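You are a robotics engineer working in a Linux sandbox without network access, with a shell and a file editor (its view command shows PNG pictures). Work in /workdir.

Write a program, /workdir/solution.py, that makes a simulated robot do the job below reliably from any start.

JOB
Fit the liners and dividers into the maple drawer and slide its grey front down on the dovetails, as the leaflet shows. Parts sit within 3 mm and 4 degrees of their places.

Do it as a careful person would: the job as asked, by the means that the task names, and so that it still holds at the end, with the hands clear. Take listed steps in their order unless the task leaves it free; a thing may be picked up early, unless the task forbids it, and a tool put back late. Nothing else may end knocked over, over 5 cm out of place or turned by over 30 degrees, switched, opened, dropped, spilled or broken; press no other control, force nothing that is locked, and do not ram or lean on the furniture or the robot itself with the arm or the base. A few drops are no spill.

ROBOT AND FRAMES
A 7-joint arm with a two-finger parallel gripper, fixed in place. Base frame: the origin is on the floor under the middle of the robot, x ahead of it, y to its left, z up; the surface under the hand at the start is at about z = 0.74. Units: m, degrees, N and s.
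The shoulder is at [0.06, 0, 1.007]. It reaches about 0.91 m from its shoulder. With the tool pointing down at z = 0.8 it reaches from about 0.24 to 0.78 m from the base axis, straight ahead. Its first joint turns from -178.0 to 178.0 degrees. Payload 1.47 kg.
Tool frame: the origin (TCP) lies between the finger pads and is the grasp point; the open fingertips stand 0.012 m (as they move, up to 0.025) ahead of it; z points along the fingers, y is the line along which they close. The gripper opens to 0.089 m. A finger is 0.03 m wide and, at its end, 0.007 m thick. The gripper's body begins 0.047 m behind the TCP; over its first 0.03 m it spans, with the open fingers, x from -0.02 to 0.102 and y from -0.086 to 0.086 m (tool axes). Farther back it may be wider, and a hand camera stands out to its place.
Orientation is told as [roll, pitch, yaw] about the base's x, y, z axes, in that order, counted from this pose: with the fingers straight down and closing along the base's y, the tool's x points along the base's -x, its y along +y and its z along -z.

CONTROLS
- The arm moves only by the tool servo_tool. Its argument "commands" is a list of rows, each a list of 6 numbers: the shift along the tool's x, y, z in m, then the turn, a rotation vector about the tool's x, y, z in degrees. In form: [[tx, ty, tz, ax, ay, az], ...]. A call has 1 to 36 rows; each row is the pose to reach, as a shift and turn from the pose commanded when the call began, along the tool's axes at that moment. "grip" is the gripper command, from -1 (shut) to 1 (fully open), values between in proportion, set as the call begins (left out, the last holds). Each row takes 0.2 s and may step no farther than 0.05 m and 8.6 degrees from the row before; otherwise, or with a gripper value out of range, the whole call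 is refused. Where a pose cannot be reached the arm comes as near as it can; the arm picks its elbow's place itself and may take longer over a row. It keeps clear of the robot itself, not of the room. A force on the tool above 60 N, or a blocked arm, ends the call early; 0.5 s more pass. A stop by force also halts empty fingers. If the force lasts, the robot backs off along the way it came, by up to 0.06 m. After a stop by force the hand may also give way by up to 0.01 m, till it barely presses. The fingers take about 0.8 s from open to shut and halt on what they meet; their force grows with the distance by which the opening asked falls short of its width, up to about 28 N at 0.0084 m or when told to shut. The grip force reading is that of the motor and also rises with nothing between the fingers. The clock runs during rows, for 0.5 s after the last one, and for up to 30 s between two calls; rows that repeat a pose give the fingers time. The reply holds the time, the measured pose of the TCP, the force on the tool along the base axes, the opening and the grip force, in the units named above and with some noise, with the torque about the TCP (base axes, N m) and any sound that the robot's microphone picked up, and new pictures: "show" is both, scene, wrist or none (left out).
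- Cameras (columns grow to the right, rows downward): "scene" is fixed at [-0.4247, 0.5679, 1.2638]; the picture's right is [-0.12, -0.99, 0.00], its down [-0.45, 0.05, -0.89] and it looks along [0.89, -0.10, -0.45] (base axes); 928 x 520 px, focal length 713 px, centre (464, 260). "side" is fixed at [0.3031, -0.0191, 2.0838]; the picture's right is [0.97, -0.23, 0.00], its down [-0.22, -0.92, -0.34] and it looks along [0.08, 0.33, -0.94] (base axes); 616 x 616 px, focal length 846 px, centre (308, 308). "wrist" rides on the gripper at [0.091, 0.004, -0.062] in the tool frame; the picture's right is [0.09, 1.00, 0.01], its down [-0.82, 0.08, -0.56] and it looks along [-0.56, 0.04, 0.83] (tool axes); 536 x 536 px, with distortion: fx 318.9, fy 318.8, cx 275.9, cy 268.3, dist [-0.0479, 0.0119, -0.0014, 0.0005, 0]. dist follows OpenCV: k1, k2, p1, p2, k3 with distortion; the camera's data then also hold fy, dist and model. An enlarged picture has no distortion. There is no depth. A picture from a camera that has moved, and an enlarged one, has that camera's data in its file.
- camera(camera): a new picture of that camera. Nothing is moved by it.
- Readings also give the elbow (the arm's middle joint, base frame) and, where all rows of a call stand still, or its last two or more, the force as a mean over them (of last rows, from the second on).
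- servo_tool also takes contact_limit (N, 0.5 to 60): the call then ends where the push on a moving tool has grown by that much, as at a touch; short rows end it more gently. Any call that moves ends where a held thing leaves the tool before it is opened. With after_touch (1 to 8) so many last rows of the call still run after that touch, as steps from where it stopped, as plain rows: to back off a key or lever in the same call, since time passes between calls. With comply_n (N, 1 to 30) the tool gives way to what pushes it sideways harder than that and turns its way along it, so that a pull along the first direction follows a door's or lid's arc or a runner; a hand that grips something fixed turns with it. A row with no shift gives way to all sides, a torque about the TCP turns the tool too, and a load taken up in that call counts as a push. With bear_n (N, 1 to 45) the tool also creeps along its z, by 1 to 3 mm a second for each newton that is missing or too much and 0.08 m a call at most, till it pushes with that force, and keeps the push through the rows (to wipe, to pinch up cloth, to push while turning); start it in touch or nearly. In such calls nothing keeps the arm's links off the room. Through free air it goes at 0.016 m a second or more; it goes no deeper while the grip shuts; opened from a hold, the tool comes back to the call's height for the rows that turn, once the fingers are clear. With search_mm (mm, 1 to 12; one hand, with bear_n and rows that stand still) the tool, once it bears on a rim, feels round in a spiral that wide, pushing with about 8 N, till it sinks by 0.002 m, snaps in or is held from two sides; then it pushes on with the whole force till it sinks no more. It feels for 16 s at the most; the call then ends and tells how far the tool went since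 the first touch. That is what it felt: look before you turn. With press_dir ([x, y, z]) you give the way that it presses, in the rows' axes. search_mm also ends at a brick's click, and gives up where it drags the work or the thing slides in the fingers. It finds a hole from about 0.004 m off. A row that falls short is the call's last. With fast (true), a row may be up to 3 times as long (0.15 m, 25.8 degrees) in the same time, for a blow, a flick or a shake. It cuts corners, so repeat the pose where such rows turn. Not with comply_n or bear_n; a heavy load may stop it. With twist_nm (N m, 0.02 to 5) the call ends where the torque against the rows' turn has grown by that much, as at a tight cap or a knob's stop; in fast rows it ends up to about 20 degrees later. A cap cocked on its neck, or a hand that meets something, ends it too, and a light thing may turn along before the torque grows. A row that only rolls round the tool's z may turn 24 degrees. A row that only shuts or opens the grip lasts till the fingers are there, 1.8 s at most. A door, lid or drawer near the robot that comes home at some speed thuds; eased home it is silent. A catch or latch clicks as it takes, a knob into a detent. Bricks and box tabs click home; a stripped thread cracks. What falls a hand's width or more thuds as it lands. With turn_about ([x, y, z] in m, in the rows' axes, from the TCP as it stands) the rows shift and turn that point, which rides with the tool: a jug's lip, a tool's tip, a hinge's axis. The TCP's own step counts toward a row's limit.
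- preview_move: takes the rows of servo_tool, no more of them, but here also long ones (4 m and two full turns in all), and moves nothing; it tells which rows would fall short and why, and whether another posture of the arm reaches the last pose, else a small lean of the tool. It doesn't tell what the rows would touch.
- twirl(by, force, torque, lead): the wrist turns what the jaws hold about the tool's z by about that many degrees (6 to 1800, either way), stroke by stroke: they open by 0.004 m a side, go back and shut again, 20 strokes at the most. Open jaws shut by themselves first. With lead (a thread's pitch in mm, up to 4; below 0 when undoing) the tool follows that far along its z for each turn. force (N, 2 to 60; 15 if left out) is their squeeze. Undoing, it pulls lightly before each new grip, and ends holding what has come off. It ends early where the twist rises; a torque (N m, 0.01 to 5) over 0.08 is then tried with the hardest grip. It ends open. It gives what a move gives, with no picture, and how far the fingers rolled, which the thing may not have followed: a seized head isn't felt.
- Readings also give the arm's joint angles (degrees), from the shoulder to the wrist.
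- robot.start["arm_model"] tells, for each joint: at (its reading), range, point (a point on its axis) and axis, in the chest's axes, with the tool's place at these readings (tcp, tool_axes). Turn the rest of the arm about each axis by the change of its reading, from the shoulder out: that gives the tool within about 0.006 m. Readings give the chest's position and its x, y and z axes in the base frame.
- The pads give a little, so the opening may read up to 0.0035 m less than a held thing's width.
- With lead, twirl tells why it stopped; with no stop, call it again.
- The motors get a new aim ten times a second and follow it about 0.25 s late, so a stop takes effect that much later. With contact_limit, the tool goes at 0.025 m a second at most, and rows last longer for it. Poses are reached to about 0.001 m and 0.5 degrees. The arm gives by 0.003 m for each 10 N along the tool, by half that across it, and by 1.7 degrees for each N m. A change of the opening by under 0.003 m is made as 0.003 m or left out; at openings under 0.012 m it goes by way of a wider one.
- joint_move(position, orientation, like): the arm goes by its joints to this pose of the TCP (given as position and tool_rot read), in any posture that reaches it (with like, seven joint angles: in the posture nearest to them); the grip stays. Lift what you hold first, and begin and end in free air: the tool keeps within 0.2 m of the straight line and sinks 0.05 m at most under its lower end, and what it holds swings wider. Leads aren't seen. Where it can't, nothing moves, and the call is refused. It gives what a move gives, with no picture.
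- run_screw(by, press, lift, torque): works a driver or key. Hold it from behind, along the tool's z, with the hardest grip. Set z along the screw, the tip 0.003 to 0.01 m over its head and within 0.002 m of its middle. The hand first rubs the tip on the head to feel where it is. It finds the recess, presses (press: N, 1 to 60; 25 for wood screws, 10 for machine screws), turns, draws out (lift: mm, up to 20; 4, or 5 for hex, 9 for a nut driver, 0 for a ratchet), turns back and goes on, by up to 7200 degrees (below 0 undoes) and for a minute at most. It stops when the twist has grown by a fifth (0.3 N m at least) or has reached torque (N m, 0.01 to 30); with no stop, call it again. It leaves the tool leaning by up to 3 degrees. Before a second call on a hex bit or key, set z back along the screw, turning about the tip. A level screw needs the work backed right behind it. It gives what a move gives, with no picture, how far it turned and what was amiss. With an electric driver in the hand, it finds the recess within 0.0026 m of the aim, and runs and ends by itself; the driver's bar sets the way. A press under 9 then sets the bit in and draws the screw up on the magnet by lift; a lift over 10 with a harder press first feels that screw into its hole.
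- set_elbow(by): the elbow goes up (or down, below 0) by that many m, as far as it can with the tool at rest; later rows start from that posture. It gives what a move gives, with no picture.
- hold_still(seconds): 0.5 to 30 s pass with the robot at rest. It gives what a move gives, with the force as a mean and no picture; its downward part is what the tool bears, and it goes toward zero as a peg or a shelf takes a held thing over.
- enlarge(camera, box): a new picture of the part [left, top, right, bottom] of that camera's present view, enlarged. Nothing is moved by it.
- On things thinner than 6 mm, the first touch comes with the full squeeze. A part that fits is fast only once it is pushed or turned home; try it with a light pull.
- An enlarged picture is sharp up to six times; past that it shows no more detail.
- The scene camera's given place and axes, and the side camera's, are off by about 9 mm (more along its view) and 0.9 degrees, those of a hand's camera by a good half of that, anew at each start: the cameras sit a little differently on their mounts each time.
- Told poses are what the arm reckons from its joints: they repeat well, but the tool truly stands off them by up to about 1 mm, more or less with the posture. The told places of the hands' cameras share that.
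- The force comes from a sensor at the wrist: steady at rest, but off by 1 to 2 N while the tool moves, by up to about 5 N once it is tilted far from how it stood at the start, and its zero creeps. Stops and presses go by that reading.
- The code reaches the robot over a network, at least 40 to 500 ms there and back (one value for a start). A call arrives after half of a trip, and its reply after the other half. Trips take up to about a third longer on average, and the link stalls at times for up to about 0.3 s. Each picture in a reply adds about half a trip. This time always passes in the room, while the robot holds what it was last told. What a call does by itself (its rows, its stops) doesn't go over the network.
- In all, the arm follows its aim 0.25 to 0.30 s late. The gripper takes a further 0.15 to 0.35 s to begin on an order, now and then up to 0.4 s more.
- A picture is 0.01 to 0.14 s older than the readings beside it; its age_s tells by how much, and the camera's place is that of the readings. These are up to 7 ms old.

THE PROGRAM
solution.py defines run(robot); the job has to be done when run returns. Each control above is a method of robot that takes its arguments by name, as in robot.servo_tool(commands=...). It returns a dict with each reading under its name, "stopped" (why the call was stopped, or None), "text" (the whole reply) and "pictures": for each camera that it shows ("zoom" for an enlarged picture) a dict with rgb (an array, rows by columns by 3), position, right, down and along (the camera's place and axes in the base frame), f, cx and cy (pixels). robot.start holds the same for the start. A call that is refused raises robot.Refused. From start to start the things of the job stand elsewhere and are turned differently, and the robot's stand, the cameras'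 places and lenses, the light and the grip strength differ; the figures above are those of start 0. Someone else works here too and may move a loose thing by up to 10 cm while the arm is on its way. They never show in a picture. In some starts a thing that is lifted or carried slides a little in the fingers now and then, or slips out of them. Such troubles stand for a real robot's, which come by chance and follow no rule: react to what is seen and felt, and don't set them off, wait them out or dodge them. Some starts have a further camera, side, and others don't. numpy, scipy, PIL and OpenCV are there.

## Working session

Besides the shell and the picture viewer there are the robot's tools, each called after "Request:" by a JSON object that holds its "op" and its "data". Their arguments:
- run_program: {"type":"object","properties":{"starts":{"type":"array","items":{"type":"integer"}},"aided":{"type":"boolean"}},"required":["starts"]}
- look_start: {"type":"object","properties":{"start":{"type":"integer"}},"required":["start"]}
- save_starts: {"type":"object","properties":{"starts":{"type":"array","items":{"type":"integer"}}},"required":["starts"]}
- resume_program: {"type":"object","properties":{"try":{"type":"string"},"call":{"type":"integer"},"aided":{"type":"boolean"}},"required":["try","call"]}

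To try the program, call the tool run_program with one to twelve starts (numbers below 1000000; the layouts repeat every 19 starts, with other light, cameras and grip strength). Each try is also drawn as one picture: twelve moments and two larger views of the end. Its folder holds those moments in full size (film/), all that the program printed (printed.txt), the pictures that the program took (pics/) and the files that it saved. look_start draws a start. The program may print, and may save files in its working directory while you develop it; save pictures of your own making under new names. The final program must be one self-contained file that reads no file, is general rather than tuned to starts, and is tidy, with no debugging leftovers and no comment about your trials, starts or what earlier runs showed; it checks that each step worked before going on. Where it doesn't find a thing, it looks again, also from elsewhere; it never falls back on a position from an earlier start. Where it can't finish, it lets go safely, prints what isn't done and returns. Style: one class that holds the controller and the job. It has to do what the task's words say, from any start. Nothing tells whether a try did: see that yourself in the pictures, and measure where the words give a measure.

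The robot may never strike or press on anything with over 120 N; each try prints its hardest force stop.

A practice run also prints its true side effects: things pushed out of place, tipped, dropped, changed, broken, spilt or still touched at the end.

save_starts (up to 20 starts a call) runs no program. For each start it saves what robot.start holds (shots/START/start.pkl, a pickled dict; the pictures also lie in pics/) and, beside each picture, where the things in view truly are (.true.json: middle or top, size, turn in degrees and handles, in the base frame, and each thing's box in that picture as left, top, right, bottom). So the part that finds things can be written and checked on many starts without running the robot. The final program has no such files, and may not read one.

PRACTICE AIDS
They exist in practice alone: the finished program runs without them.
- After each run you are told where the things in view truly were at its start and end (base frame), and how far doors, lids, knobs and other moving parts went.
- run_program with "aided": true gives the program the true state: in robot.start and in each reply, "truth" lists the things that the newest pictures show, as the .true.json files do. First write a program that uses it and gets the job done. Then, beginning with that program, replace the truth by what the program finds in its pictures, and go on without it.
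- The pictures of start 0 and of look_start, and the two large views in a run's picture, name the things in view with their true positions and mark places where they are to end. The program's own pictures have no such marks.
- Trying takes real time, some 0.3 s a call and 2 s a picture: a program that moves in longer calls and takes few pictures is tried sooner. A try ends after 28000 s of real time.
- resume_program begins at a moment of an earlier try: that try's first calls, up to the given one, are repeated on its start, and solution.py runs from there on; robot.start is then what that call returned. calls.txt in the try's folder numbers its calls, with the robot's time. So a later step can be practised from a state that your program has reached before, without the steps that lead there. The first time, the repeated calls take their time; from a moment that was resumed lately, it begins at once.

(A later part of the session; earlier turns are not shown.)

Request:
{"op": "run_program", "data": {"starts": [19,20,21,23,26,27,28,29,31,33], "aided": true}}

```text
start 19: the program ran to its end; ended at 2730 s after 1219 calls; force stops 0; side effects: none; picture: runs/037_start19/film.png
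truly, at the start (base frame, m): open drawer shell middle [0.403, 0.441, 0.772], turned -40.0 degrees; grey drawer front middle [0.19, 0.721, 0.798], turned -139.0 degrees; side liner middle [0.595, 0.251, 0.771], turned -139.0 degrees; end liner middle [0.255, 0.645, 0.771], turned 41.0 degrees; side liner middle [0.307, 0.585, 0.771], turned -139.0 degrees; end liner middle [0.577, 0.29, 0.771], turned -139.0 degrees; long divider middle [0.543, 0.311, 0.771], turned 41.0 degrees; long divider middle [0.229, 0.675, 0.771], turned -139.0 degrees; long divider middle [0.621, 0.221, 0.771], turned -139.0 degrees; cross divider middle [0.281, 0.615, 0.771], turned -139.0 degrees; short divider middle [0.558, 0.101, 0.771], turned 41.0 degrees; short divider middle [0.616, 0.152, 0.771], turned 38.0 degrees; short divider middle [0.685, 0.211, 0.771], turned 41.0 degrees; short divider middle [0.749, 0.266, 0.771], turned 41.0 degrees
truly, at the end (base frame, m): open drawer shell middle [0.406, 0.436, 0.772], turned -39.0 degrees; grey drawer front middle [0.248, 0.627, 0.77], turned 37.0 degrees; side liner middle [0.319, 0.513, 0.775], turned -129.0 degrees; end liner middle [0.476, 0.521, 0.775], turned 141.0 degrees; side liner middle [0.499, 0.366, 0.775], turned 51.0 degrees; end liner middle [0.343, 0.358, 0.775], turned -39.0 degrees; long divider middle [0.364, 0.477, 0.775], turned 51.0 degrees; long divider middle [0.454, 0.403, 0.775], turned 51.0 degrees; long divider middle [0.409, 0.44, 0.775], turned 51.0 degrees; cross divider middle [0.441, 0.48, 0.775], turned -39.0 degrees; short divider middle [0.354, 0.419, 0.775], turned 141.0 degrees; short divider middle [0.432, 0.421, 0.775], turned 141.0 degrees; short divider middle [0.341, 0.495, 0.775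], turned 141.0 degrees; short divider middle [0.444, 0.345, 0.775], turned -39.0 degrees; black lead plug middle [0.755, 0.076, 0.746], turned -39.0 degrees; black lead plug middle [0.724, 0.089, 0.746], turned -60.0 degrees
END 1219 2729.2 12 [([-29.0, 41.0, 31.0], 90), ([-20.0, 231.0, -10.0], 90), ([-24.0, 240.0, -26.0], 104)]

start 20: the program ran to its end; ended at 1610 s after 758 calls; force stops 0; side effects: none; picture: runs/037_start20/film.png
truly, at the start (base frame, m): open drawer shell middle [0.387, 0.347, 0.764], turned -61.0 degrees; grey drawer front middle [0.184, 0.631, 0.789], turned -143.0 degrees; side liner middle [0.286, 0.497, 0.763], turned 37.0 degrees; end liner middle [0.241, 0.556, 0.763], turned 37.0 degrees; side liner middle [0.263, 0.527, 0.763], turned 37.0 degrees; end liner middle [0.219, 0.586, 0.763], turned 37.0 degrees; long divider middle [0.578, 0.112, 0.763], turned 37.0 degrees; long divider middle [0.533, 0.171, 0.763], turned 37.0 degrees; long divider middle [0.556, 0.141, 0.763], turned 37.0 degrees; cross divider middle [0.511, 0.2, 0.763], turned 37.0 degrees; short divider middle [0.512, 0.004, 0.763], turned 37.0 degrees; short divider middle [0.575, 0.051, 0.763], turned 37.0 degrees; short divider middle [0.638, 0.099, 0.763], turned 37.0 degrees; short divider middle [0.7, 0.146, 0.763], turned 37.0 degrees; black lead middle [0.622, -0.104, 0.737]; black lead plug middle [0.656, -0.046, 0.74], turned -84.0 degrees
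truly, at the end (base frame, m): open drawer shell middle [0.387, 0.346, 0.764], turned -61.0 degrees; grey drawer front middle [0.379, 0.36, 0.816], turned 26.0 degrees; side liner middle [0.338, 0.444, 0.767], turned -151.0 degrees; end liner middle [0.303, 0.301, 0.767], turned -61.0 degrees; side liner middle [0.443, 0.253, 0.767], turned 29.0 degrees; end liner middle [0.477, 0.396, 0.767], turned 119.0 degrees; long divider middle [0.417, 0.301, 0.767], turned 29.0 degrees; long divider middle [0.365, 0.397, 0.767], turned 29.0 degrees; long divider middle [0.391, 0.349, 0.767], turned 29.0 degrees; cross divider middle [0.433, 0.372, 0.767], turned 119.0 degrees; short divider middle [0.388, 0.254, 0.767], turned 119.0 degrees; short divider middle [0.404, 0.326, 0.767], turned 118.0 degrees; short divider middle [0.336, 0.35, 0.767], turned 119.0 degrees; short divider middle [0.352, 0.421, 0.767], turned 119.0 degrees; drawer leaflet middle [0.6, 0.517, 0.867], turned -59.0 degrees
END 758 1609.5 12 [([-17.0, 249.0, -9.0], 90), ([-25.0, 11.0, 30.0], 90)]

start 21: the program ran to its end; ended at 1991 s after 874 calls; force stops 0; side effects: none; picture: runs/037_start21/film.png
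truly, at the start (base frame, m): open drawer shell middle [0.36, 0.17, 0.763], turned 17.0 degrees; grey drawer front middle [0.326, 0.522, 0.788], turned -168.0 degrees; side liner middle [0.361, 0.354, 0.762], turned 12.0 degrees; end liner middle [0.345, 0.428, 0.762], turned 12.0 degrees; side liner middle [0.338, 0.465, 0.762], turned 12.0 degrees; end liner middle [0.353, 0.391, 0.762], turned 12.0 degrees; long divider middle [0.436, -0.008, 0.762], turned 12.0 degrees; long divider middle [0.444, -0.045, 0.762], turned 12.0 degrees; long divider middle [0.452, -0.082, 0.762], turned 12.0 degrees; cross divider middle [0.459, -0.118, 0.762], turned 12.0 degrees; short divider middle [0.352, -0.189, 0.762], turned 12.0 degrees; short divider middle [0.43, -0.173, 0.762], turned 12.0 degrees; short divider middle [0.508, -0.156, 0.762], turned 12.0 degrees; short divider middle [0.587, -0.14, 0.762], turned 12.0 degrees
truly, at the end (base frame, m): open drawer shell middle [0.362, 0.168, 0.763], turned 17.0 degrees; grey drawer front middle [0.401, 0.039, 0.782], turned 17.0 degrees; side liner middle [0.254, 0.14, 0.766], turned -73.0 degrees; end liner middle [0.331, 0.269, 0.766], turned -163.0 degrees; side liner middle [0.467, 0.205, 0.766], turned 107.0 degrees; end liner middle [0.39, 0.076, 0.766], turned 17.0 degrees; long divider middle [0.414, 0.188, 0.766], turned 107.0 degrees; long divider middle [0.361, 0.172, 0.766], turned 107.0 degrees; long divider middle [0.307, 0.156, 0.766], turned 107.0 degrees; cross divider middle [0.347, 0.219, 0.766], turned 17.0 degrees; short divider middle [0.454, 0.149, 0.766], turned -163.0 degrees; short divider middle [0.387, 0.18, 0.766], turned 17.0 degrees; short divider middle [0.349, 0.117, 0.766], turned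 16.0 degrees; short divider middle [0.281, 0.148, 0.766], turned -163.0 degrees; drawer leaflet middle [0.677, 0.192, 0.865], turned -77.0 degrees
END 874 1990.6 13 [([4.0, 254.0, -9.0], 90), ([8.0, 269.0, -9.0], 90), ([-27.0, -14.0, 27.0], 63)]

start 23: the program ran to its end; ended at 1902 s after 794 calls; force stops 0; side effects: none; picture: runs/037_start23/film.png
truly, at the start (base frame, m): open drawer shell middle [0.357, 0.48, 0.774], turned -29.0 degrees; grey drawer front middle [0.081, 0.7, 0.8], turned -123.0 degrees; side liner middle [0.222, 0.598, 0.773], turned 56.0 degrees; end liner middle [0.158, 0.641, 0.773], turned 56.0 degrees; side liner middle [0.19, 0.62, 0.773], turned 56.0 degrees; end liner middle [0.126, 0.662, 0.773], turned 56.0 degrees; long divider middle [0.528, 0.395, 0.773], turned 56.0 degrees; long divider middle [0.56, 0.374, 0.773], turned 56.0 degrees; long divider middle [0.592, 0.353, 0.773], turned 56.0 degrees; cross divider middle [0.624, 0.331, 0.773], turned 56.0 degrees; short divider middle [0.596, 0.204, 0.773], turned 56.0 degrees; short divider middle [0.641, 0.272, 0.773], turned 56.0 degrees; short divider middle [0.686, 0.339, 0.773], turned 56.0 degrees; short divider middle [0.731, 0.407, 0.773], turned 56.0 degrees
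truly, at the end (base frame, m): open drawer shell middle [0.357, 0.48, 0.774], turned -29.0 degrees; grey drawer front middle [0.363, 0.474, 0.828], turned -121.0 degrees; side liner middle [0.26, 0.538, 0.777], turned -119.0 degrees; end liner middle [0.311, 0.393, 0.777], turned -29.0 degrees; side liner middle [0.459, 0.43, 0.777], turned 61.0 degrees; end liner middle [0.408, 0.574, 0.777], turned 151.0 degrees; long divider middle [0.31, 0.511, 0.777], turned 62.0 degrees; long divider middle [0.36, 0.484, 0.777], turned 62.0 degrees; long divider middle [0.409, 0.457, 0.777], turned 62.0 degrees; cross divider middle [0.383, 0.528, 0.777], turned -28.0 degrees; short divider middle [0.311, 0.454, 0.777], turned -29.0 degrees; short divider middle [0.285, 0.525, 0.777], turned 152.0 degrees; short divider middle [0.385, 0.47, 0.777], turned -28.0 degrees; short divider middle [0.41, 0.4, 0.777], turned -29.0 degrees; drawer leaflet middle [0.585, 0.682, 0.876], turned -30.0 degrees
END 794 1901.1 12 [([-7.0, 275.0, -10.0], 90), ([-25.0, -9.0, 31.0], 90)]

start 26: the program ran to its end; ended at 1959 s after 824 calls; force stops 0; side effects: none; picture: runs/037_start26/film.png
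truly, at the start (base frame, m): open drawer shell middle [0.484, 0.008, 0.779], turned -111.0 degrees; grey drawer front middle [0.538, 0.369, 0.805], turned 171.0 degrees; side liner middle [0.51, 0.198, 0.778], turned -9.0 degrees; end liner middle [0.523, 0.274, 0.778], turned -9.0 degrees; side liner middle [0.516, 0.236, 0.778], turned -9.0 degrees; end liner middle [0.529, 0.311, 0.778], turned -9.0 degrees; long divider middle [0.451, -0.165, 0.778], turned -9.0 degrees; long divider middle [0.445, -0.202, 0.778], turned -9.0 degrees; long divider middle [0.439, -0.24, 0.778], turned -9.0 degrees; cross divider middle [0.433, -0.278, 0.778], turned -9.0 degrees; short divider middle [0.305, -0.305, 0.778], turned -9.0 degrees; short divider middle [0.385, -0.318, 0.778], turned -9.0 degrees; short divider middle [0.465, -0.331, 0.778], turned -9.0 degrees; short divider middle [0.539, -0.344, 0.778], turned -10.0 degrees; drawer leaflet middle [0.732, -0.153, 0.881], turned -97.0 degrees
truly, at the end (base frame, m): open drawer shell middle [0.489, 0.008, 0.779], turned -110.0 degrees; grey drawer front middle [0.492, 0.27, 0.778], turned -41.0 degrees; side liner middle [0.533, 0.112, 0.782], turned 160.0 degrees; end liner middle [0.398, 0.042, 0.782], turned -110.0 degrees; side liner middle [0.455, -0.099, 0.782], turned -20.0 degrees; end liner middle [0.589, -0.029, 0.782], turned 70.0 degrees; long divider middle [0.494, 0.006, 0.782], turned -20.0 degrees; long divider middle [0.475, -0.046, 0.782], turned -20.0 degrees; long divider middle [0.514, 0.059, 0.782], turned -20.0 degrees; cross divider middle [0.541, -0.011, 0.782], turned 70.0 degrees; short divider middle [0.419, -0.055, 0.782], turned -111.0 degrees; short divider middle [0.485,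 -0.02, 0.782], turned 70.0 degrees; short divider middle [0.458, 0.05, 0.782], turned 69.0 degrees; short divider middle [0.524, 0.086, 0.782], turned 70.0 degrees; drawer leaflet middle [0.732, -0.153, 0.881], turned -97.0 degrees; carton leaflet middle [0.97, -0.063, 0.881], turned 81.0 degrees
END 824 1958.7 12 [([-44.0, 264.0, -10.0], 90)]

start 27: the program ran to its end; ended at 1955 s after 872 calls; force stops 0; side effects: none; picture: runs/037_start27/film.png
truly, at the start (base frame, m): open drawer shell middle [0.339, 0.402, 0.778], turned 50.0 degrees; grey drawer front middle [0.181, 0.737, 0.798], turned 38.0 degrees; side liner middle [0.235, 0.539, 0.778], turned 38.0 degrees; end liner middle [0.188, 0.599, 0.778], turned 38.0 degrees; side liner middle [0.165, 0.629, 0.778], turned 38.0 degrees; end liner middle [0.212, 0.569, 0.778], turned 38.0 degrees; long divider middle [0.461, 0.248, 0.778], turned 38.0 degrees; long divider middle [0.485, 0.218, 0.778], turned 38.0 degrees; long divider middle [0.508, 0.188, 0.778], turned 38.0 degrees; cross divider middle [0.531, 0.158, 0.778], turned 38.0 degrees; short divider middle [0.465, 0.047, 0.778], turned 38.0 degrees; short divider middle [0.529, 0.096, 0.778], turned 38.0 degrees; short divider middle [0.599, 0.151, 0.778], turned 38.0 degrees; short divider middle [0.656, 0.195, 0.778], turned 38.0 degrees; drawer leaflet middle [0.541, 0.592, 0.881], turned -54.0 degrees
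truly, at the end (base frame, m): open drawer shell middle [0.339, 0.402, 0.778], turned 50.0 degrees; grey drawer front middle [0.301, 0.472, 0.823], turned -150.0 degrees; side liner middle [0.264, 0.318, 0.781], turned -40.0 degrees; end liner middle [0.258, 0.47, 0.781], turned -130.0 degrees; side liner middle [0.408, 0.49, 0.781], turned 140.0 degrees; end liner middle [0.413, 0.339, 0.781], turned 50.0 degrees; long divider middle [0.3, 0.361, 0.781], turned 140.0 degrees; long divider middle [0.336, 0.404, 0.781], turned 140.0 degrees; long divider middle [0.372, 0.447, 0.781], turned 140.0 degrees; cross divider middle [0.298, 0.436, 0.781], turned 50.0 degrees; short divider middle [0.428, 0.437, 0.781], turned -130.0 degrees; short divider middle [0.354, 0.425, 0.781], turned 50.0 degrees; short divider middle [0.356, 0.351, 0.781], turned 51.0 degrees; short divider middle [0.282, 0.34, 0.781], turned 50.0 degrees; black lead plug middle [0.653, 0.008, 0.754], turned -82.0 degrees; black lead plug middle [0.67, -0.057, 0.754], turned -66.0 degrees
END 872 1955.0 12 [([-26.0, -25.0, 30.0], 90), ([-21.0, 10.0, 30.0], 90), ([-11.0, 75.0, 22.0], 94)]

start 28: the program ran to its end; ended at 2156 s after 848 calls; force stops 0; side effects: none; picture: runs/037_start28/film.png
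truly, at the start (base frame, m): open drawer shell middle [0.453, 0.035, 0.767], turned 87.0 degrees; grey drawer front middle [0.474, 0.384, 0.793], turned -180.0 degrees; side liner middle [0.474, 0.324, 0.766], turned 0.0 degrees; end liner middle [0.475, -0.157, 0.766], turned 0.0 degrees; side liner middle [0.474, 0.245, 0.766], turned 0.0 degrees; end liner middle [0.476, -0.276, 0.766], turned -180.0 degrees; long divider middle [0.474, 0.205, 0.766], turned 0.0 degrees; long divider middle [0.476, -0.197, 0.766], turned 0.0 degrees; long divider middle [0.474, 0.284, 0.766], turned 0.0 degrees; cross divider middle [0.476, -0.236, 0.766], turned -180.0 degrees; short divider middle [0.351, -0.325, 0.766], turned 0.0 degrees; short divider middle [0.435, -0.325, 0.766], turned 0.0 degrees; short divider middle [0.518, -0.325, 0.766], turned 0.0 degrees; short divider middle [0.602, -0.325, 0.766], turned 0.0 degrees; black lead plug middle [0.456, -0.44, 0.741], turned -61.0 degrees; drawer leaflet middle [0.734, -0.036, 0.868], turned -84.0 degrees
truly, at the end (base frame, m): open drawer shell middle [0.454, 0.035, 0.767], turned 87.0 degrees; grey drawer front middle [0.489, 0.328, 0.765], turned 148.0 degrees; side liner middle [0.457, 0.152, 0.77], turned 177.0 degrees; end liner middle [0.556, 0.029, 0.77], turned 87.0 degrees; side liner middle [0.444, -0.081, 0.77], turned -3.0 degrees; end liner middle [0.345, 0.041, 0.77], turned -93.0 degrees; long divider middle [0.454, 0.093, 0.77], turned 177.0 degrees; long divider middle [0.451, 0.035, 0.77], turned 177.0 degrees; long divider middle [0.448, -0.023, 0.77], turned 177.0 degrees; cross divider middle [0.399, 0.038, 0.77], turned -93.0 degrees; short divider middle [0.507, 0.12, 0.77], turned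 87.0 degrees; short divider middle [0.452, 0.064, 0.77], turned 86.0 degrees; short divider middle [0.501, 0.003, 0.77], turned 87.0 degrees; short divider middle [0.446, -0.052, 0.77], turned -94.0 degrees; black lead plug middle [0.456, -0.44, 0.741], turned -61.0 degrees; black lead middle [0.388, -0.533, 0.738]
END 848 2155.4 12 [([-21.0, 35.0, 34.0], 90), ([-23.0, 14.0, 34.0], 90), ([13.0, 294.0, -23.0], 104)]

start 29: the program ran to its end; ended at 2040 s after 808 calls; force stops 0; side effects: none; picture: runs/037_start29/film.png
truly, at the start (base frame, m): open drawer shell middle [0.447, 0.253, 0.778], turned 98.0 degrees; grey drawer front middle [0.436, 0.597, 0.803], turned -167.0 degrees; side liner middle [0.476, 0.426, 0.777], turned 13.0 degrees; end liner middle [0.468, 0.464, 0.777], turned 13.0 degrees; side liner middle [0.56, 0.07, 0.777], turned -167.0 degrees; end liner middle [0.587, -0.043, 0.777], turned -167.0 degrees; long divider middle [0.459, 0.502, 0.777], turned -167.0 degrees; long divider middle [0.45, 0.539, 0.777], turned -167.0 degrees; long divider middle [0.578, -0.005, 0.777], turned 13.0 degrees; cross divider middle [0.569, 0.033, 0.777], turned 13.0 degrees; short divider middle [0.479, -0.118, 0.777], turned 13.0 degrees; short divider middle [0.555, -0.099, 0.777], turned 12.0 degrees; short divider middle [0.639, -0.08, 0.777], turned 13.0 degrees; short divider middle [0.719, -0.061, 0.777], turned 13.0 degrees; black lead middle [0.537, -0.205, 0.749]; black lead plug middle [0.652, -0.178, 0.753], turned -93.0 degrees
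truly, at the end (base frame, m): open drawer shell middle [0.447, 0.252, 0.778], turned 98.0 degrees; grey drawer front middle [0.444, 0.478, 0.775], turned 12.0 degrees; side liner middle [0.459, 0.139, 0.781], turned 8.0 degrees; end liner middle [0.545, 0.266, 0.781], turned 98.0 degrees; side liner middle [0.427, 0.365, 0.781], turned -172.0 degrees; end liner middle [0.34, 0.238, 0.781], turned -82.0 degrees; long divider middle [0.451, 0.196, 0.781], turned -172.0 degrees; long divider middle [0.435, 0.308, 0.781], turned -172.0 degrees; long divider middle [0.444, 0.252, 0.781], turned -172.0 degrees; cross divider middle [0.393, 0.245, 0.781], turned 98.0 degrees; short divider middle [0.482, 0.343, 0.781], turned 98.0 degrees; short divider middle [0.44, 0.281, 0.781], turned 98.0 degrees; short divider middle [0.498, 0.231, 0.781], turned 98.0 degrees; short divider middle [0.456, 0.167, 0.781], turned 98.0 degrees; black lead middle [0.537, -0.205, 0.749]; black lead plug middle [0.652, -0.178, 0.753], turned -93.0 degrees
END 808 2039.8 12 [([-28.0, 5.0, 31.0], 90), ([-16.0, 46.0, 31.0], 90), ([29.0, 219.0, -25.0], 90)]

start 31: the program ran to its end; ended at 1549 s after 673 calls; force stops 0; side effects: none; picture: runs/037_start31/film.png
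truly, at the start (base frame, m): open drawer shell middle [0.399, 0.118, 0.766], turned -77.0 degrees; grey drawer front middle [0.33, 0.482, 0.793], turned -166.0 degrees; side liner middle [0.374, 0.307, 0.765], turned 14.0 degrees; end liner middle [0.364, 0.346, 0.765], turned -166.0 degrees; side liner middle [0.355, 0.384, 0.765], turned -166.0 degrees; end liner middle [0.345, 0.423, 0.765], turned 14.0 degrees; long divider middle [0.463, -0.043, 0.765], turned 14.0 degrees; long divider middle [0.473, -0.081, 0.765], turned 14.0 degrees; long divider middle [0.482, -0.12, 0.765], turned 14.0 degrees; cross divider middle [0.492, -0.158, 0.765], turned 14.0 degrees; short divider middle [0.382, -0.238, 0.765], turned 14.0 degrees; short divider middle [0.464, -0.217, 0.765], turned 14.0 degrees; short divider middle [0.546, -0.196, 0.765], turned 14.0 degrees; short divider middle [0.628, -0.175, 0.765], turned 14.0 degrees; black lead middle [0.451, -0.383, 0.737]; black lead plug middle [0.533, -0.319, 0.74], turned -95.0 degrees
truly, at the end (base frame, m): open drawer shell middle [0.4, 0.119, 0.766], turned -77.0 degrees; grey drawer front middle [0.333, 0.466, 0.78], turned 14.0 degrees; side liner middle [0.43, 0.005, 0.769], turned 13.0 degrees; end liner middle [0.3, 0.097, 0.769], turned -77.0 degrees; side liner middle [0.379, 0.234, 0.769], turned -167.0 degrees; end liner middle [0.508, 0.143, 0.769], turned 103.0 degrees; long divider middle [0.417, 0.062, 0.769], turned 12.0 degrees; long divider middle [0.405, 0.12, 0.769], turned 13.0 degrees; long divider middle [0.392, 0.177, 0.769], turned 12.0 degrees; cross divider middle [0.455, 0.131, 0.769], turned 103.0 degrees; short divider middle [0.374, 0.022, 0.769], turned -78.0 degrees;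 short divider middle [0.411, 0.091, 0.769], turned 102.0 degrees; short divider middle [0.348, 0.138, 0.769], turned -77.0 degrees; short divider middle [0.386, 0.206, 0.769], turned 103.0 degrees
END 673 1549.3 12 [([-23.0, -18.0, 32.0], 90)]

start 33: the program ran to its end; ended at 2001 s after 838 calls; force stops 0; side effects: none; picture: runs/037_start33/film.png
truly, at the start (base frame, m): open drawer shell middle [0.488, 0.245, 0.765], turned -76.0 degrees; grey drawer front middle [0.423, 0.606, 0.789], turned -168.0 degrees; side liner middle [0.562, -0.032, 0.764], turned 12.0 degrees; end liner middle [0.459, 0.44, 0.764], turned 12.0 degrees; side liner middle [0.436, 0.55, 0.764], turned 12.0 degrees; end liner middle [0.554, 0.004, 0.764], turned 12.0 degrees; long divider middle [0.444, 0.513, 0.764], turned 12.0 degrees; long divider middle [0.546, 0.041, 0.764], turned 12.0 degrees; long divider middle [0.538, 0.077, 0.764], turned 12.0 degrees; cross divider middle [0.451, 0.477, 0.764], turned 12.0 degrees; short divider middle [0.456, -0.103, 0.764], turned 12.0 degrees; short divider middle [0.534, -0.086, 0.764], turned 12.0 degrees; short divider middle [0.611, -0.069, 0.764], turned 12.0 degrees; short divider middle [0.689, -0.052, 0.764], turned 12.0 degrees
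truly, at the end (base frame, m): open drawer shell middle [0.489, 0.245, 0.765], turned -76.0 degrees; grey drawer front middle [0.486, 0.276, 0.79], turned -168.0 degrees; side liner middle [0.466, 0.353, 0.767], turned -166.0 degrees; end liner middle [0.59, 0.27, 0.767], turned 104.0 degrees; side liner middle [0.52, 0.139, 0.767], turned 14.0 degrees; end liner middle [0.396, 0.222, 0.767], turned -76.0 degrees; long divider middle [0.506, 0.193, 0.767], turned 14.0 degrees; long divider middle [0.493, 0.246, 0.767], turned 14.0 degrees; long divider middle [0.48, 0.3, 0.767], turned 14.0 degrees; cross divider middle [0.54, 0.258, 0.767], turned 104.0 degrees; short divider middle [0.466, 0.153, 0.767], turned -76.0 degrees; short divider middle [0.5, 0.22, 0.767], turned 104.0 degrees; short divider middle [0.44, 0.261, 0.767], turned 104.0 degrees; short divider middle [0.473, 0.326, 0.767], turned 104.0 degrees; black lead plug middle [0.659, -0.16, 0.741], turned -42.0 degrees; black lead plug middle [0.635, -0.279, 0.741], turned -28.0 degrees
END 838 2000.6 12 [([-21.0, 6.0, 30.0], 90), ([-19.0, 247.0, -9.0], 90), ([-25.0, 31.0, 4.0], 90)]
```

```bash
cd /workdir; cp final_034.py solution.py; for d in runs/037_*; do echo "== $d"; sed -n '/^DROP/,$p' $d/log.txt | grep -E "^(DROP|STAND|STOOD|CARR|Stop|Starting)|^ nudge" | grep -v "dropped" | sed 's/\.0//g; s/call //' | cut -c1-100 | uniq | head -17; done
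```

```text
== runs/037_start19
DROP up ([-29, 41, 31], 90) 720
STAND [-30.  42.  31.] 90 face 1 truth ([-29, 41, 31], 90) 793
CARRY width 49.9 to [ -7. 323.   3.] 0
CARRIED ([-7, 322, 2], 180)
STOOD True 815
DROP up ([-20, 231, -10], 90) 845
STAND [-21. 231. -11.] 90 face 1 truth ([-20, 231, -10], 90) 881
CARRY width 49.9 to [-34. -16.  60.] 0
CARRIED ([8, 48, 31], 90)
STOOD True 902
STAND [ 8. 50. 31.] 90 face 1 truth ([8, 48, 31], 90) 939
CARRY width 49.9 to [-34. -15.  60.] 0
CARRIED ([-34, -19, 58], 1)
STOOD True 961
DROP down ([-24, 240, -26], 104) 988
STAND [-24. 242. -25.] 104 face -0.97 truth ([-24, 240, -26], 104) 1025
STOOD False 1025
== runs/037_start20
DROP up ([-17, 249, -9], 90) 399
STAND [-17. 249.  -9.] 90 face 1 truth ([-17, 249, -9], 90) 436
CARRY width 49.7 to [-38.   2.  56.] 0
CARRIED ([-38, 2, 56], 0)
STOOD True 459
DROP up ([-25, 11, 30], 90) 488
STAND [-24.  11.  29.] 90 face 1 truth ([-25, 11, 30], 90) 525
 nudge [-19.   5.] 525
STOOD True 536
STAND [-24.  11.  30.] 90 face 1 truth ([-25, 12, 30], 90) 574
 nudge [-17. -10.] 574
STOOD True 585
STAND [-24.  11.  29.] 91 face 1 truth ([-25, 10, 30], 90) 622
 nudge [-17. -10.] 622
STOOD True 638
STAND [-27.   9.  29.] 90 face 1 truth ([-27, 9, 30], 90) 675
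 nudge [-10.  17.] 675
== runs/037_start21
DROP up ([4, 254, -9], 90) 554
STAND [  3. 253.  -9.] 90 face 1 truth ([4, 254, -9], 90) 590
CARRY width 49.8 to [ 13. 320.   3.] 0
CARRIED ([12, 322, 3], 0)
STOOD True 630
DROP up ([8, 269, -9], 90) 659
STAND [  8. 269.  -9.] 90 face 1 truth ([8, 269, -9], 90) 696
CARRY width 49.8 to [-24. -16.  57.] 0
CARRIED ([-23, -17, 58], 0)
STOOD True 719
DROP down ([-27, -14, 27], 63) 750
STAND [-27. -15.  26.] 64 face -0.9 truth ([-27, -14, 27], 63) 786
CARRY width 18.4 to [ 13. 320.   3.] 0
CARRIED ([13, 321, 3], 0)
STOOD True 810
== runs/037_start23
DROP up ([-7, 275, -10], 90) 445
STAND [ -8. 276. -10.] 90 face 1 truth ([-7, 275, -10], 90) 481
CARRY width 49.9 to [-33. -10.  58.] 0
CARRIED ([-34, -12, 57], 1)
STOOD True 505
DROP up ([-25, -9, 31], 90) 532
STAND [-25.  -9.  30.] 90 face 1 truth ([-25, -9, 31], 90) 568
 nudge [-20.  -1.] 568
STOOD True 579
STAND [-27.  -9.  30.] 90 face 1 truth ([-26, -9, 31], 90) 616
 nudge [-20.  -1.] 616
STOOD True 627
STAND [-28.  -9.  30.] 90 face 1 truth ([-28, -9, 31], 90) 664
 nudge [-15.  14.] 664
STOOD True 675
STAND [-30.  -7.  30.] 90 face 1 truth ([-30, -7, 31], 90) 712
 nudge [-14. -15.] 712
== runs/037_start26
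DROP up ([-44, 264, -10], 90) 558
STAND [-44. 264. -10.] 90 face 1 truth ([-44, 264, -10], 90) 594
CARRY width 49.8 to [-29. 340.   2.] 0
CARRIED ([-29, 340, 3], 0)
STOOD True 617
Starting over with the front: it slipped out of the fingers.
STAND [-59. 262. -25.] 104 face -0.97 truth ([-60, 262, -24], 104) 672
STOOD False 672
STAND [-59. 262. -25.] 104 face -0.97 truth ([-60, 262, -24], 104) 698
STOOD False 698
STAND [-59. 262. -25.] 104 face -0.97 truth ([-60, 262, -24], 104) 724
STOOD False 724
STAND [-59. 262. -25.] 104 face -0.97 truth ([-60, 262, -24], 104) 774
STOOD False 774
STAND [-59. 262. -25.] 104 face -0.97 truth ([-60, 262, -24], 104) 800
STOOD False 800
Stopped: budget.
== runs/037_start27
DROP up ([-26, -25, 30], 90) 471
STAND [-26. -26.  30.] 90 face 1 truth ([-26, -25, 30], 90) 507
CARRY width 50.1 to [-22. 357.  -4.] 0
CARRIED ([-22, 355, -3], 0)
STOOD True 530
DROP up ([-21, 10, 30], 90) 559
STAND [-21.  10.  30.] 90 face 1 truth ([-21, 10, 30], 90) 595
CARRY width 50.1 to [-23. -14.  57.] 0
CARRIED ([-22, -14, 58], 0)
STOOD True 618
DROP down ([-11, 75, 22], 94) 647
STAND [-11.  74.  21.] 94 face -0.98 truth ([-11, 75, 22], 94) 684
STOOD False 684
STAND [-11.  74.  21.] 94 face -0.98 truth ([-11, 75, 22], 94) 710
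STOOD False 710
STAND [-11.  74.  21.] 94 face -0.98 truth ([-11, 75, 22], 94) 736
STOOD False 736
== runs/037_start28
DROP up ([-21, 35, 34], 90) 425
STAND [-20.  35.  31.] 90 face 1 truth ([-21, 35, 34], 90) 462
CARRY width 50 to [ -1. 323.   2.] 0
CARRIED ([-1, 323, 5], 180)
STOOD True 485
DROP up ([-23, 14, 34], 90) 514
STAND [-22.  14.  31.] 90 face 1 truth ([-23, 14, 34], 90) 550
CARRY width 50 to [-10.  -1.  60.] 0
CARRIED ([-8, -0, 62], 0)
STOOD True 573
DROP down ([13, 294, -23], 104) 602
STAND [ 14. 294. -25.] 104 face -0.97 truth ([13, 294, -23], 104) 639
STOOD False 639
STAND [ 14. 294. -25.] 104 face -0.97 truth ([13, 294, -23], 104) 666
STOOD False 666
STAND [ 15. 294. -25.] 104 face -0.97 truth ([13, 294, -23], 104) 693
STOOD False 693
== runs/037_start29
DROP up ([-28, 5, 31], 90) 395
STAND [-28.   4.  30.] 90 face 1 truth ([-28, 5, 31], 90) 432
CARRY width 50.1 to [ 50. 309.   3.] 0
CARRIED ([49, 308, 3], 0)
STOOD True 455
DROP up ([-16, 46, 31], 90) 486
STAND [-16.  45.  30.] 90 face 1 truth ([-16, 46, 31], 90) 523
CARRY width 50.1 to [-23.  13.  58.] 0
CARRIED ([-23, 14, 59], 0)
STOOD True 546
DROP down ([29, 219, -25], 90) 575
STAND [ 29. 219. -26.] 90 face -1 truth ([29, 219, -25], 90) 612
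STOOD False 612
STAND [ 29. 219. -26.] 90 face -1 truth ([29, 219, -25], 90) 639
STOOD False 639
STAND [ 29. 219. -26.] 90 face -1 truth ([29, 219, -25], 90) 666
STOOD False 666
== runs/037_start31
DROP up ([-23, -18, 32], 90) 410
STAND [-23. -18.  31.] 90 face 1 truth ([-23, -18, 32], 90) 447
CARRY width 50 to [ -7. 343.   3.] 0
CARRIED ([-6, 366, -9], 90)
STOOD True 469
STAND [ -6. 366. -11.] 90 face 1 truth ([-6, 366, -9], 90) 506
CARRY width 50 to [ -7. 343.   3.] 0
CARRIED ([-8, 328, -9], 90)
STOOD True 542
STAND [ -7. 328. -11.] 90 face 1 truth ([-8, 328, -9], 90) 579
CARRY width 50 to [-24.   0.  31.] 90
CARRIED ([-25, 1, 32], 90)
CARRY width 50 to [ -7. 343.   3.] 0
CARRIED ([-9, 353, -9], 90)
STOOD True 663
Stopped: budget.
== runs/037_start33
DROP up ([-21, 6, 30], 90) 427
STAND [-21.   5.  30.] 90 face 1 truth ([-21, 6, 30], 90) 463
CARRY width 49.9 to [-16. 340.   2.] 0
CARRIED ([-15, 340, 3], 0)
STOOD True 485
DROP up ([-19, 247, -9], 90) 513
STAND [-19. 247. -10.] 90 face 1 truth ([-19, 247, -9], 90) 549
CARRY width 49.9 to [-38.  -0.  56.] 0
CARRIED ([-39, -1, 57], 0)
STOOD True 571
DROP down ([-25, 31, 4], 90) 600
STAND [-25.  31.   3.] 90 face -1 truth ([-25, 31, 4], 90) 636
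STOOD False 636
STAND [-25.  31.   2.] 90 face -1 truth ([-25, 31, 4], 90) 662
STOOD False 662
STAND [-25.  31.   2.] 90 face -1 truth ([-25, 31, 4], 90) 688
STOOD False 688
```

```bash
cd /workdir; ls; ls dev; wc -l dev/p*.py; cat dev/final.sh; cmp solution.py final_034.py && echo same
```

```text
cands.pkl
dev
dev_012
dev_015
dev_016
dev_017
dev_018
dev_020
dev_021
dev_023
dev_034
falls
final_021.py
final_023.py
final_034.py
fronts
hunts
locs
locs_old
log.txt
pics
runs
shots
solution.py
start0
states
synth
base.py
build.sh
bystanders.py
bystanders2.py
cal0.py
e1_.py
ed.py
endcheck.py
falls.py
final.sh
getfronts.py
getlocs.py
hunts.py
hunts2.py
inhand.py
leaflets.pkl
lib.py
meas.py
mkres.py
mont.py
moved.py
off.py
p0_head.py
p1_motion.py
p2_vision.py
p3_survey.py
p4_job.py
p5_stray.py
p6_run.py
pecks.py
rle.py
same.py
slips.py
smoke.py
spy.py
states.py
synth.py
t2.py
t3.py
t_.py
t_all.py
t_cache.py
t_front.py
t_fspot.py
t_hunt.py
t_leaf.py
t_lean.py
t_lean2.py
t_lean3.py
t_nudge.py
t_plain.py
t_plan.py
t_plan2.py
t_reach.py
t_replay.py
t_room.py
t_spot.py
t_survey.py
t_swing.py
t_swing2.py
t_why.py
t_why2.py
t_why3.py
tail_a.py
tail_b.py
tail_bridge.py
tail_collect.py
tail_drop.py
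tail_front.py
tail_front2.py
tail_lean.py
tail_res.py
tail_run.py
util.py
v_all.py
v_f.py
v_hunt.py
v_sec.py
v_spot.py
v_synth.py
x5.npy
   268 dev/p0_head.py
   166 dev/p1_motion.py
   218 dev/p2_vision.py
   237 dev/p3_survey.py
   396 dev/p4_job.py
   547 dev/p5_stray.py
   101 dev/p6_run.py
    22 dev/pecks.py
  1955 total
#!/bin/bash
cd /workdir/dev
{ cat p[0-9]_*.py | grep -v '# DBG'; printf '\n\ndef run(robot):\n    DrawerFitter(robot).run()\n'; } > ${1:-/workdir/solution.py}
same
```

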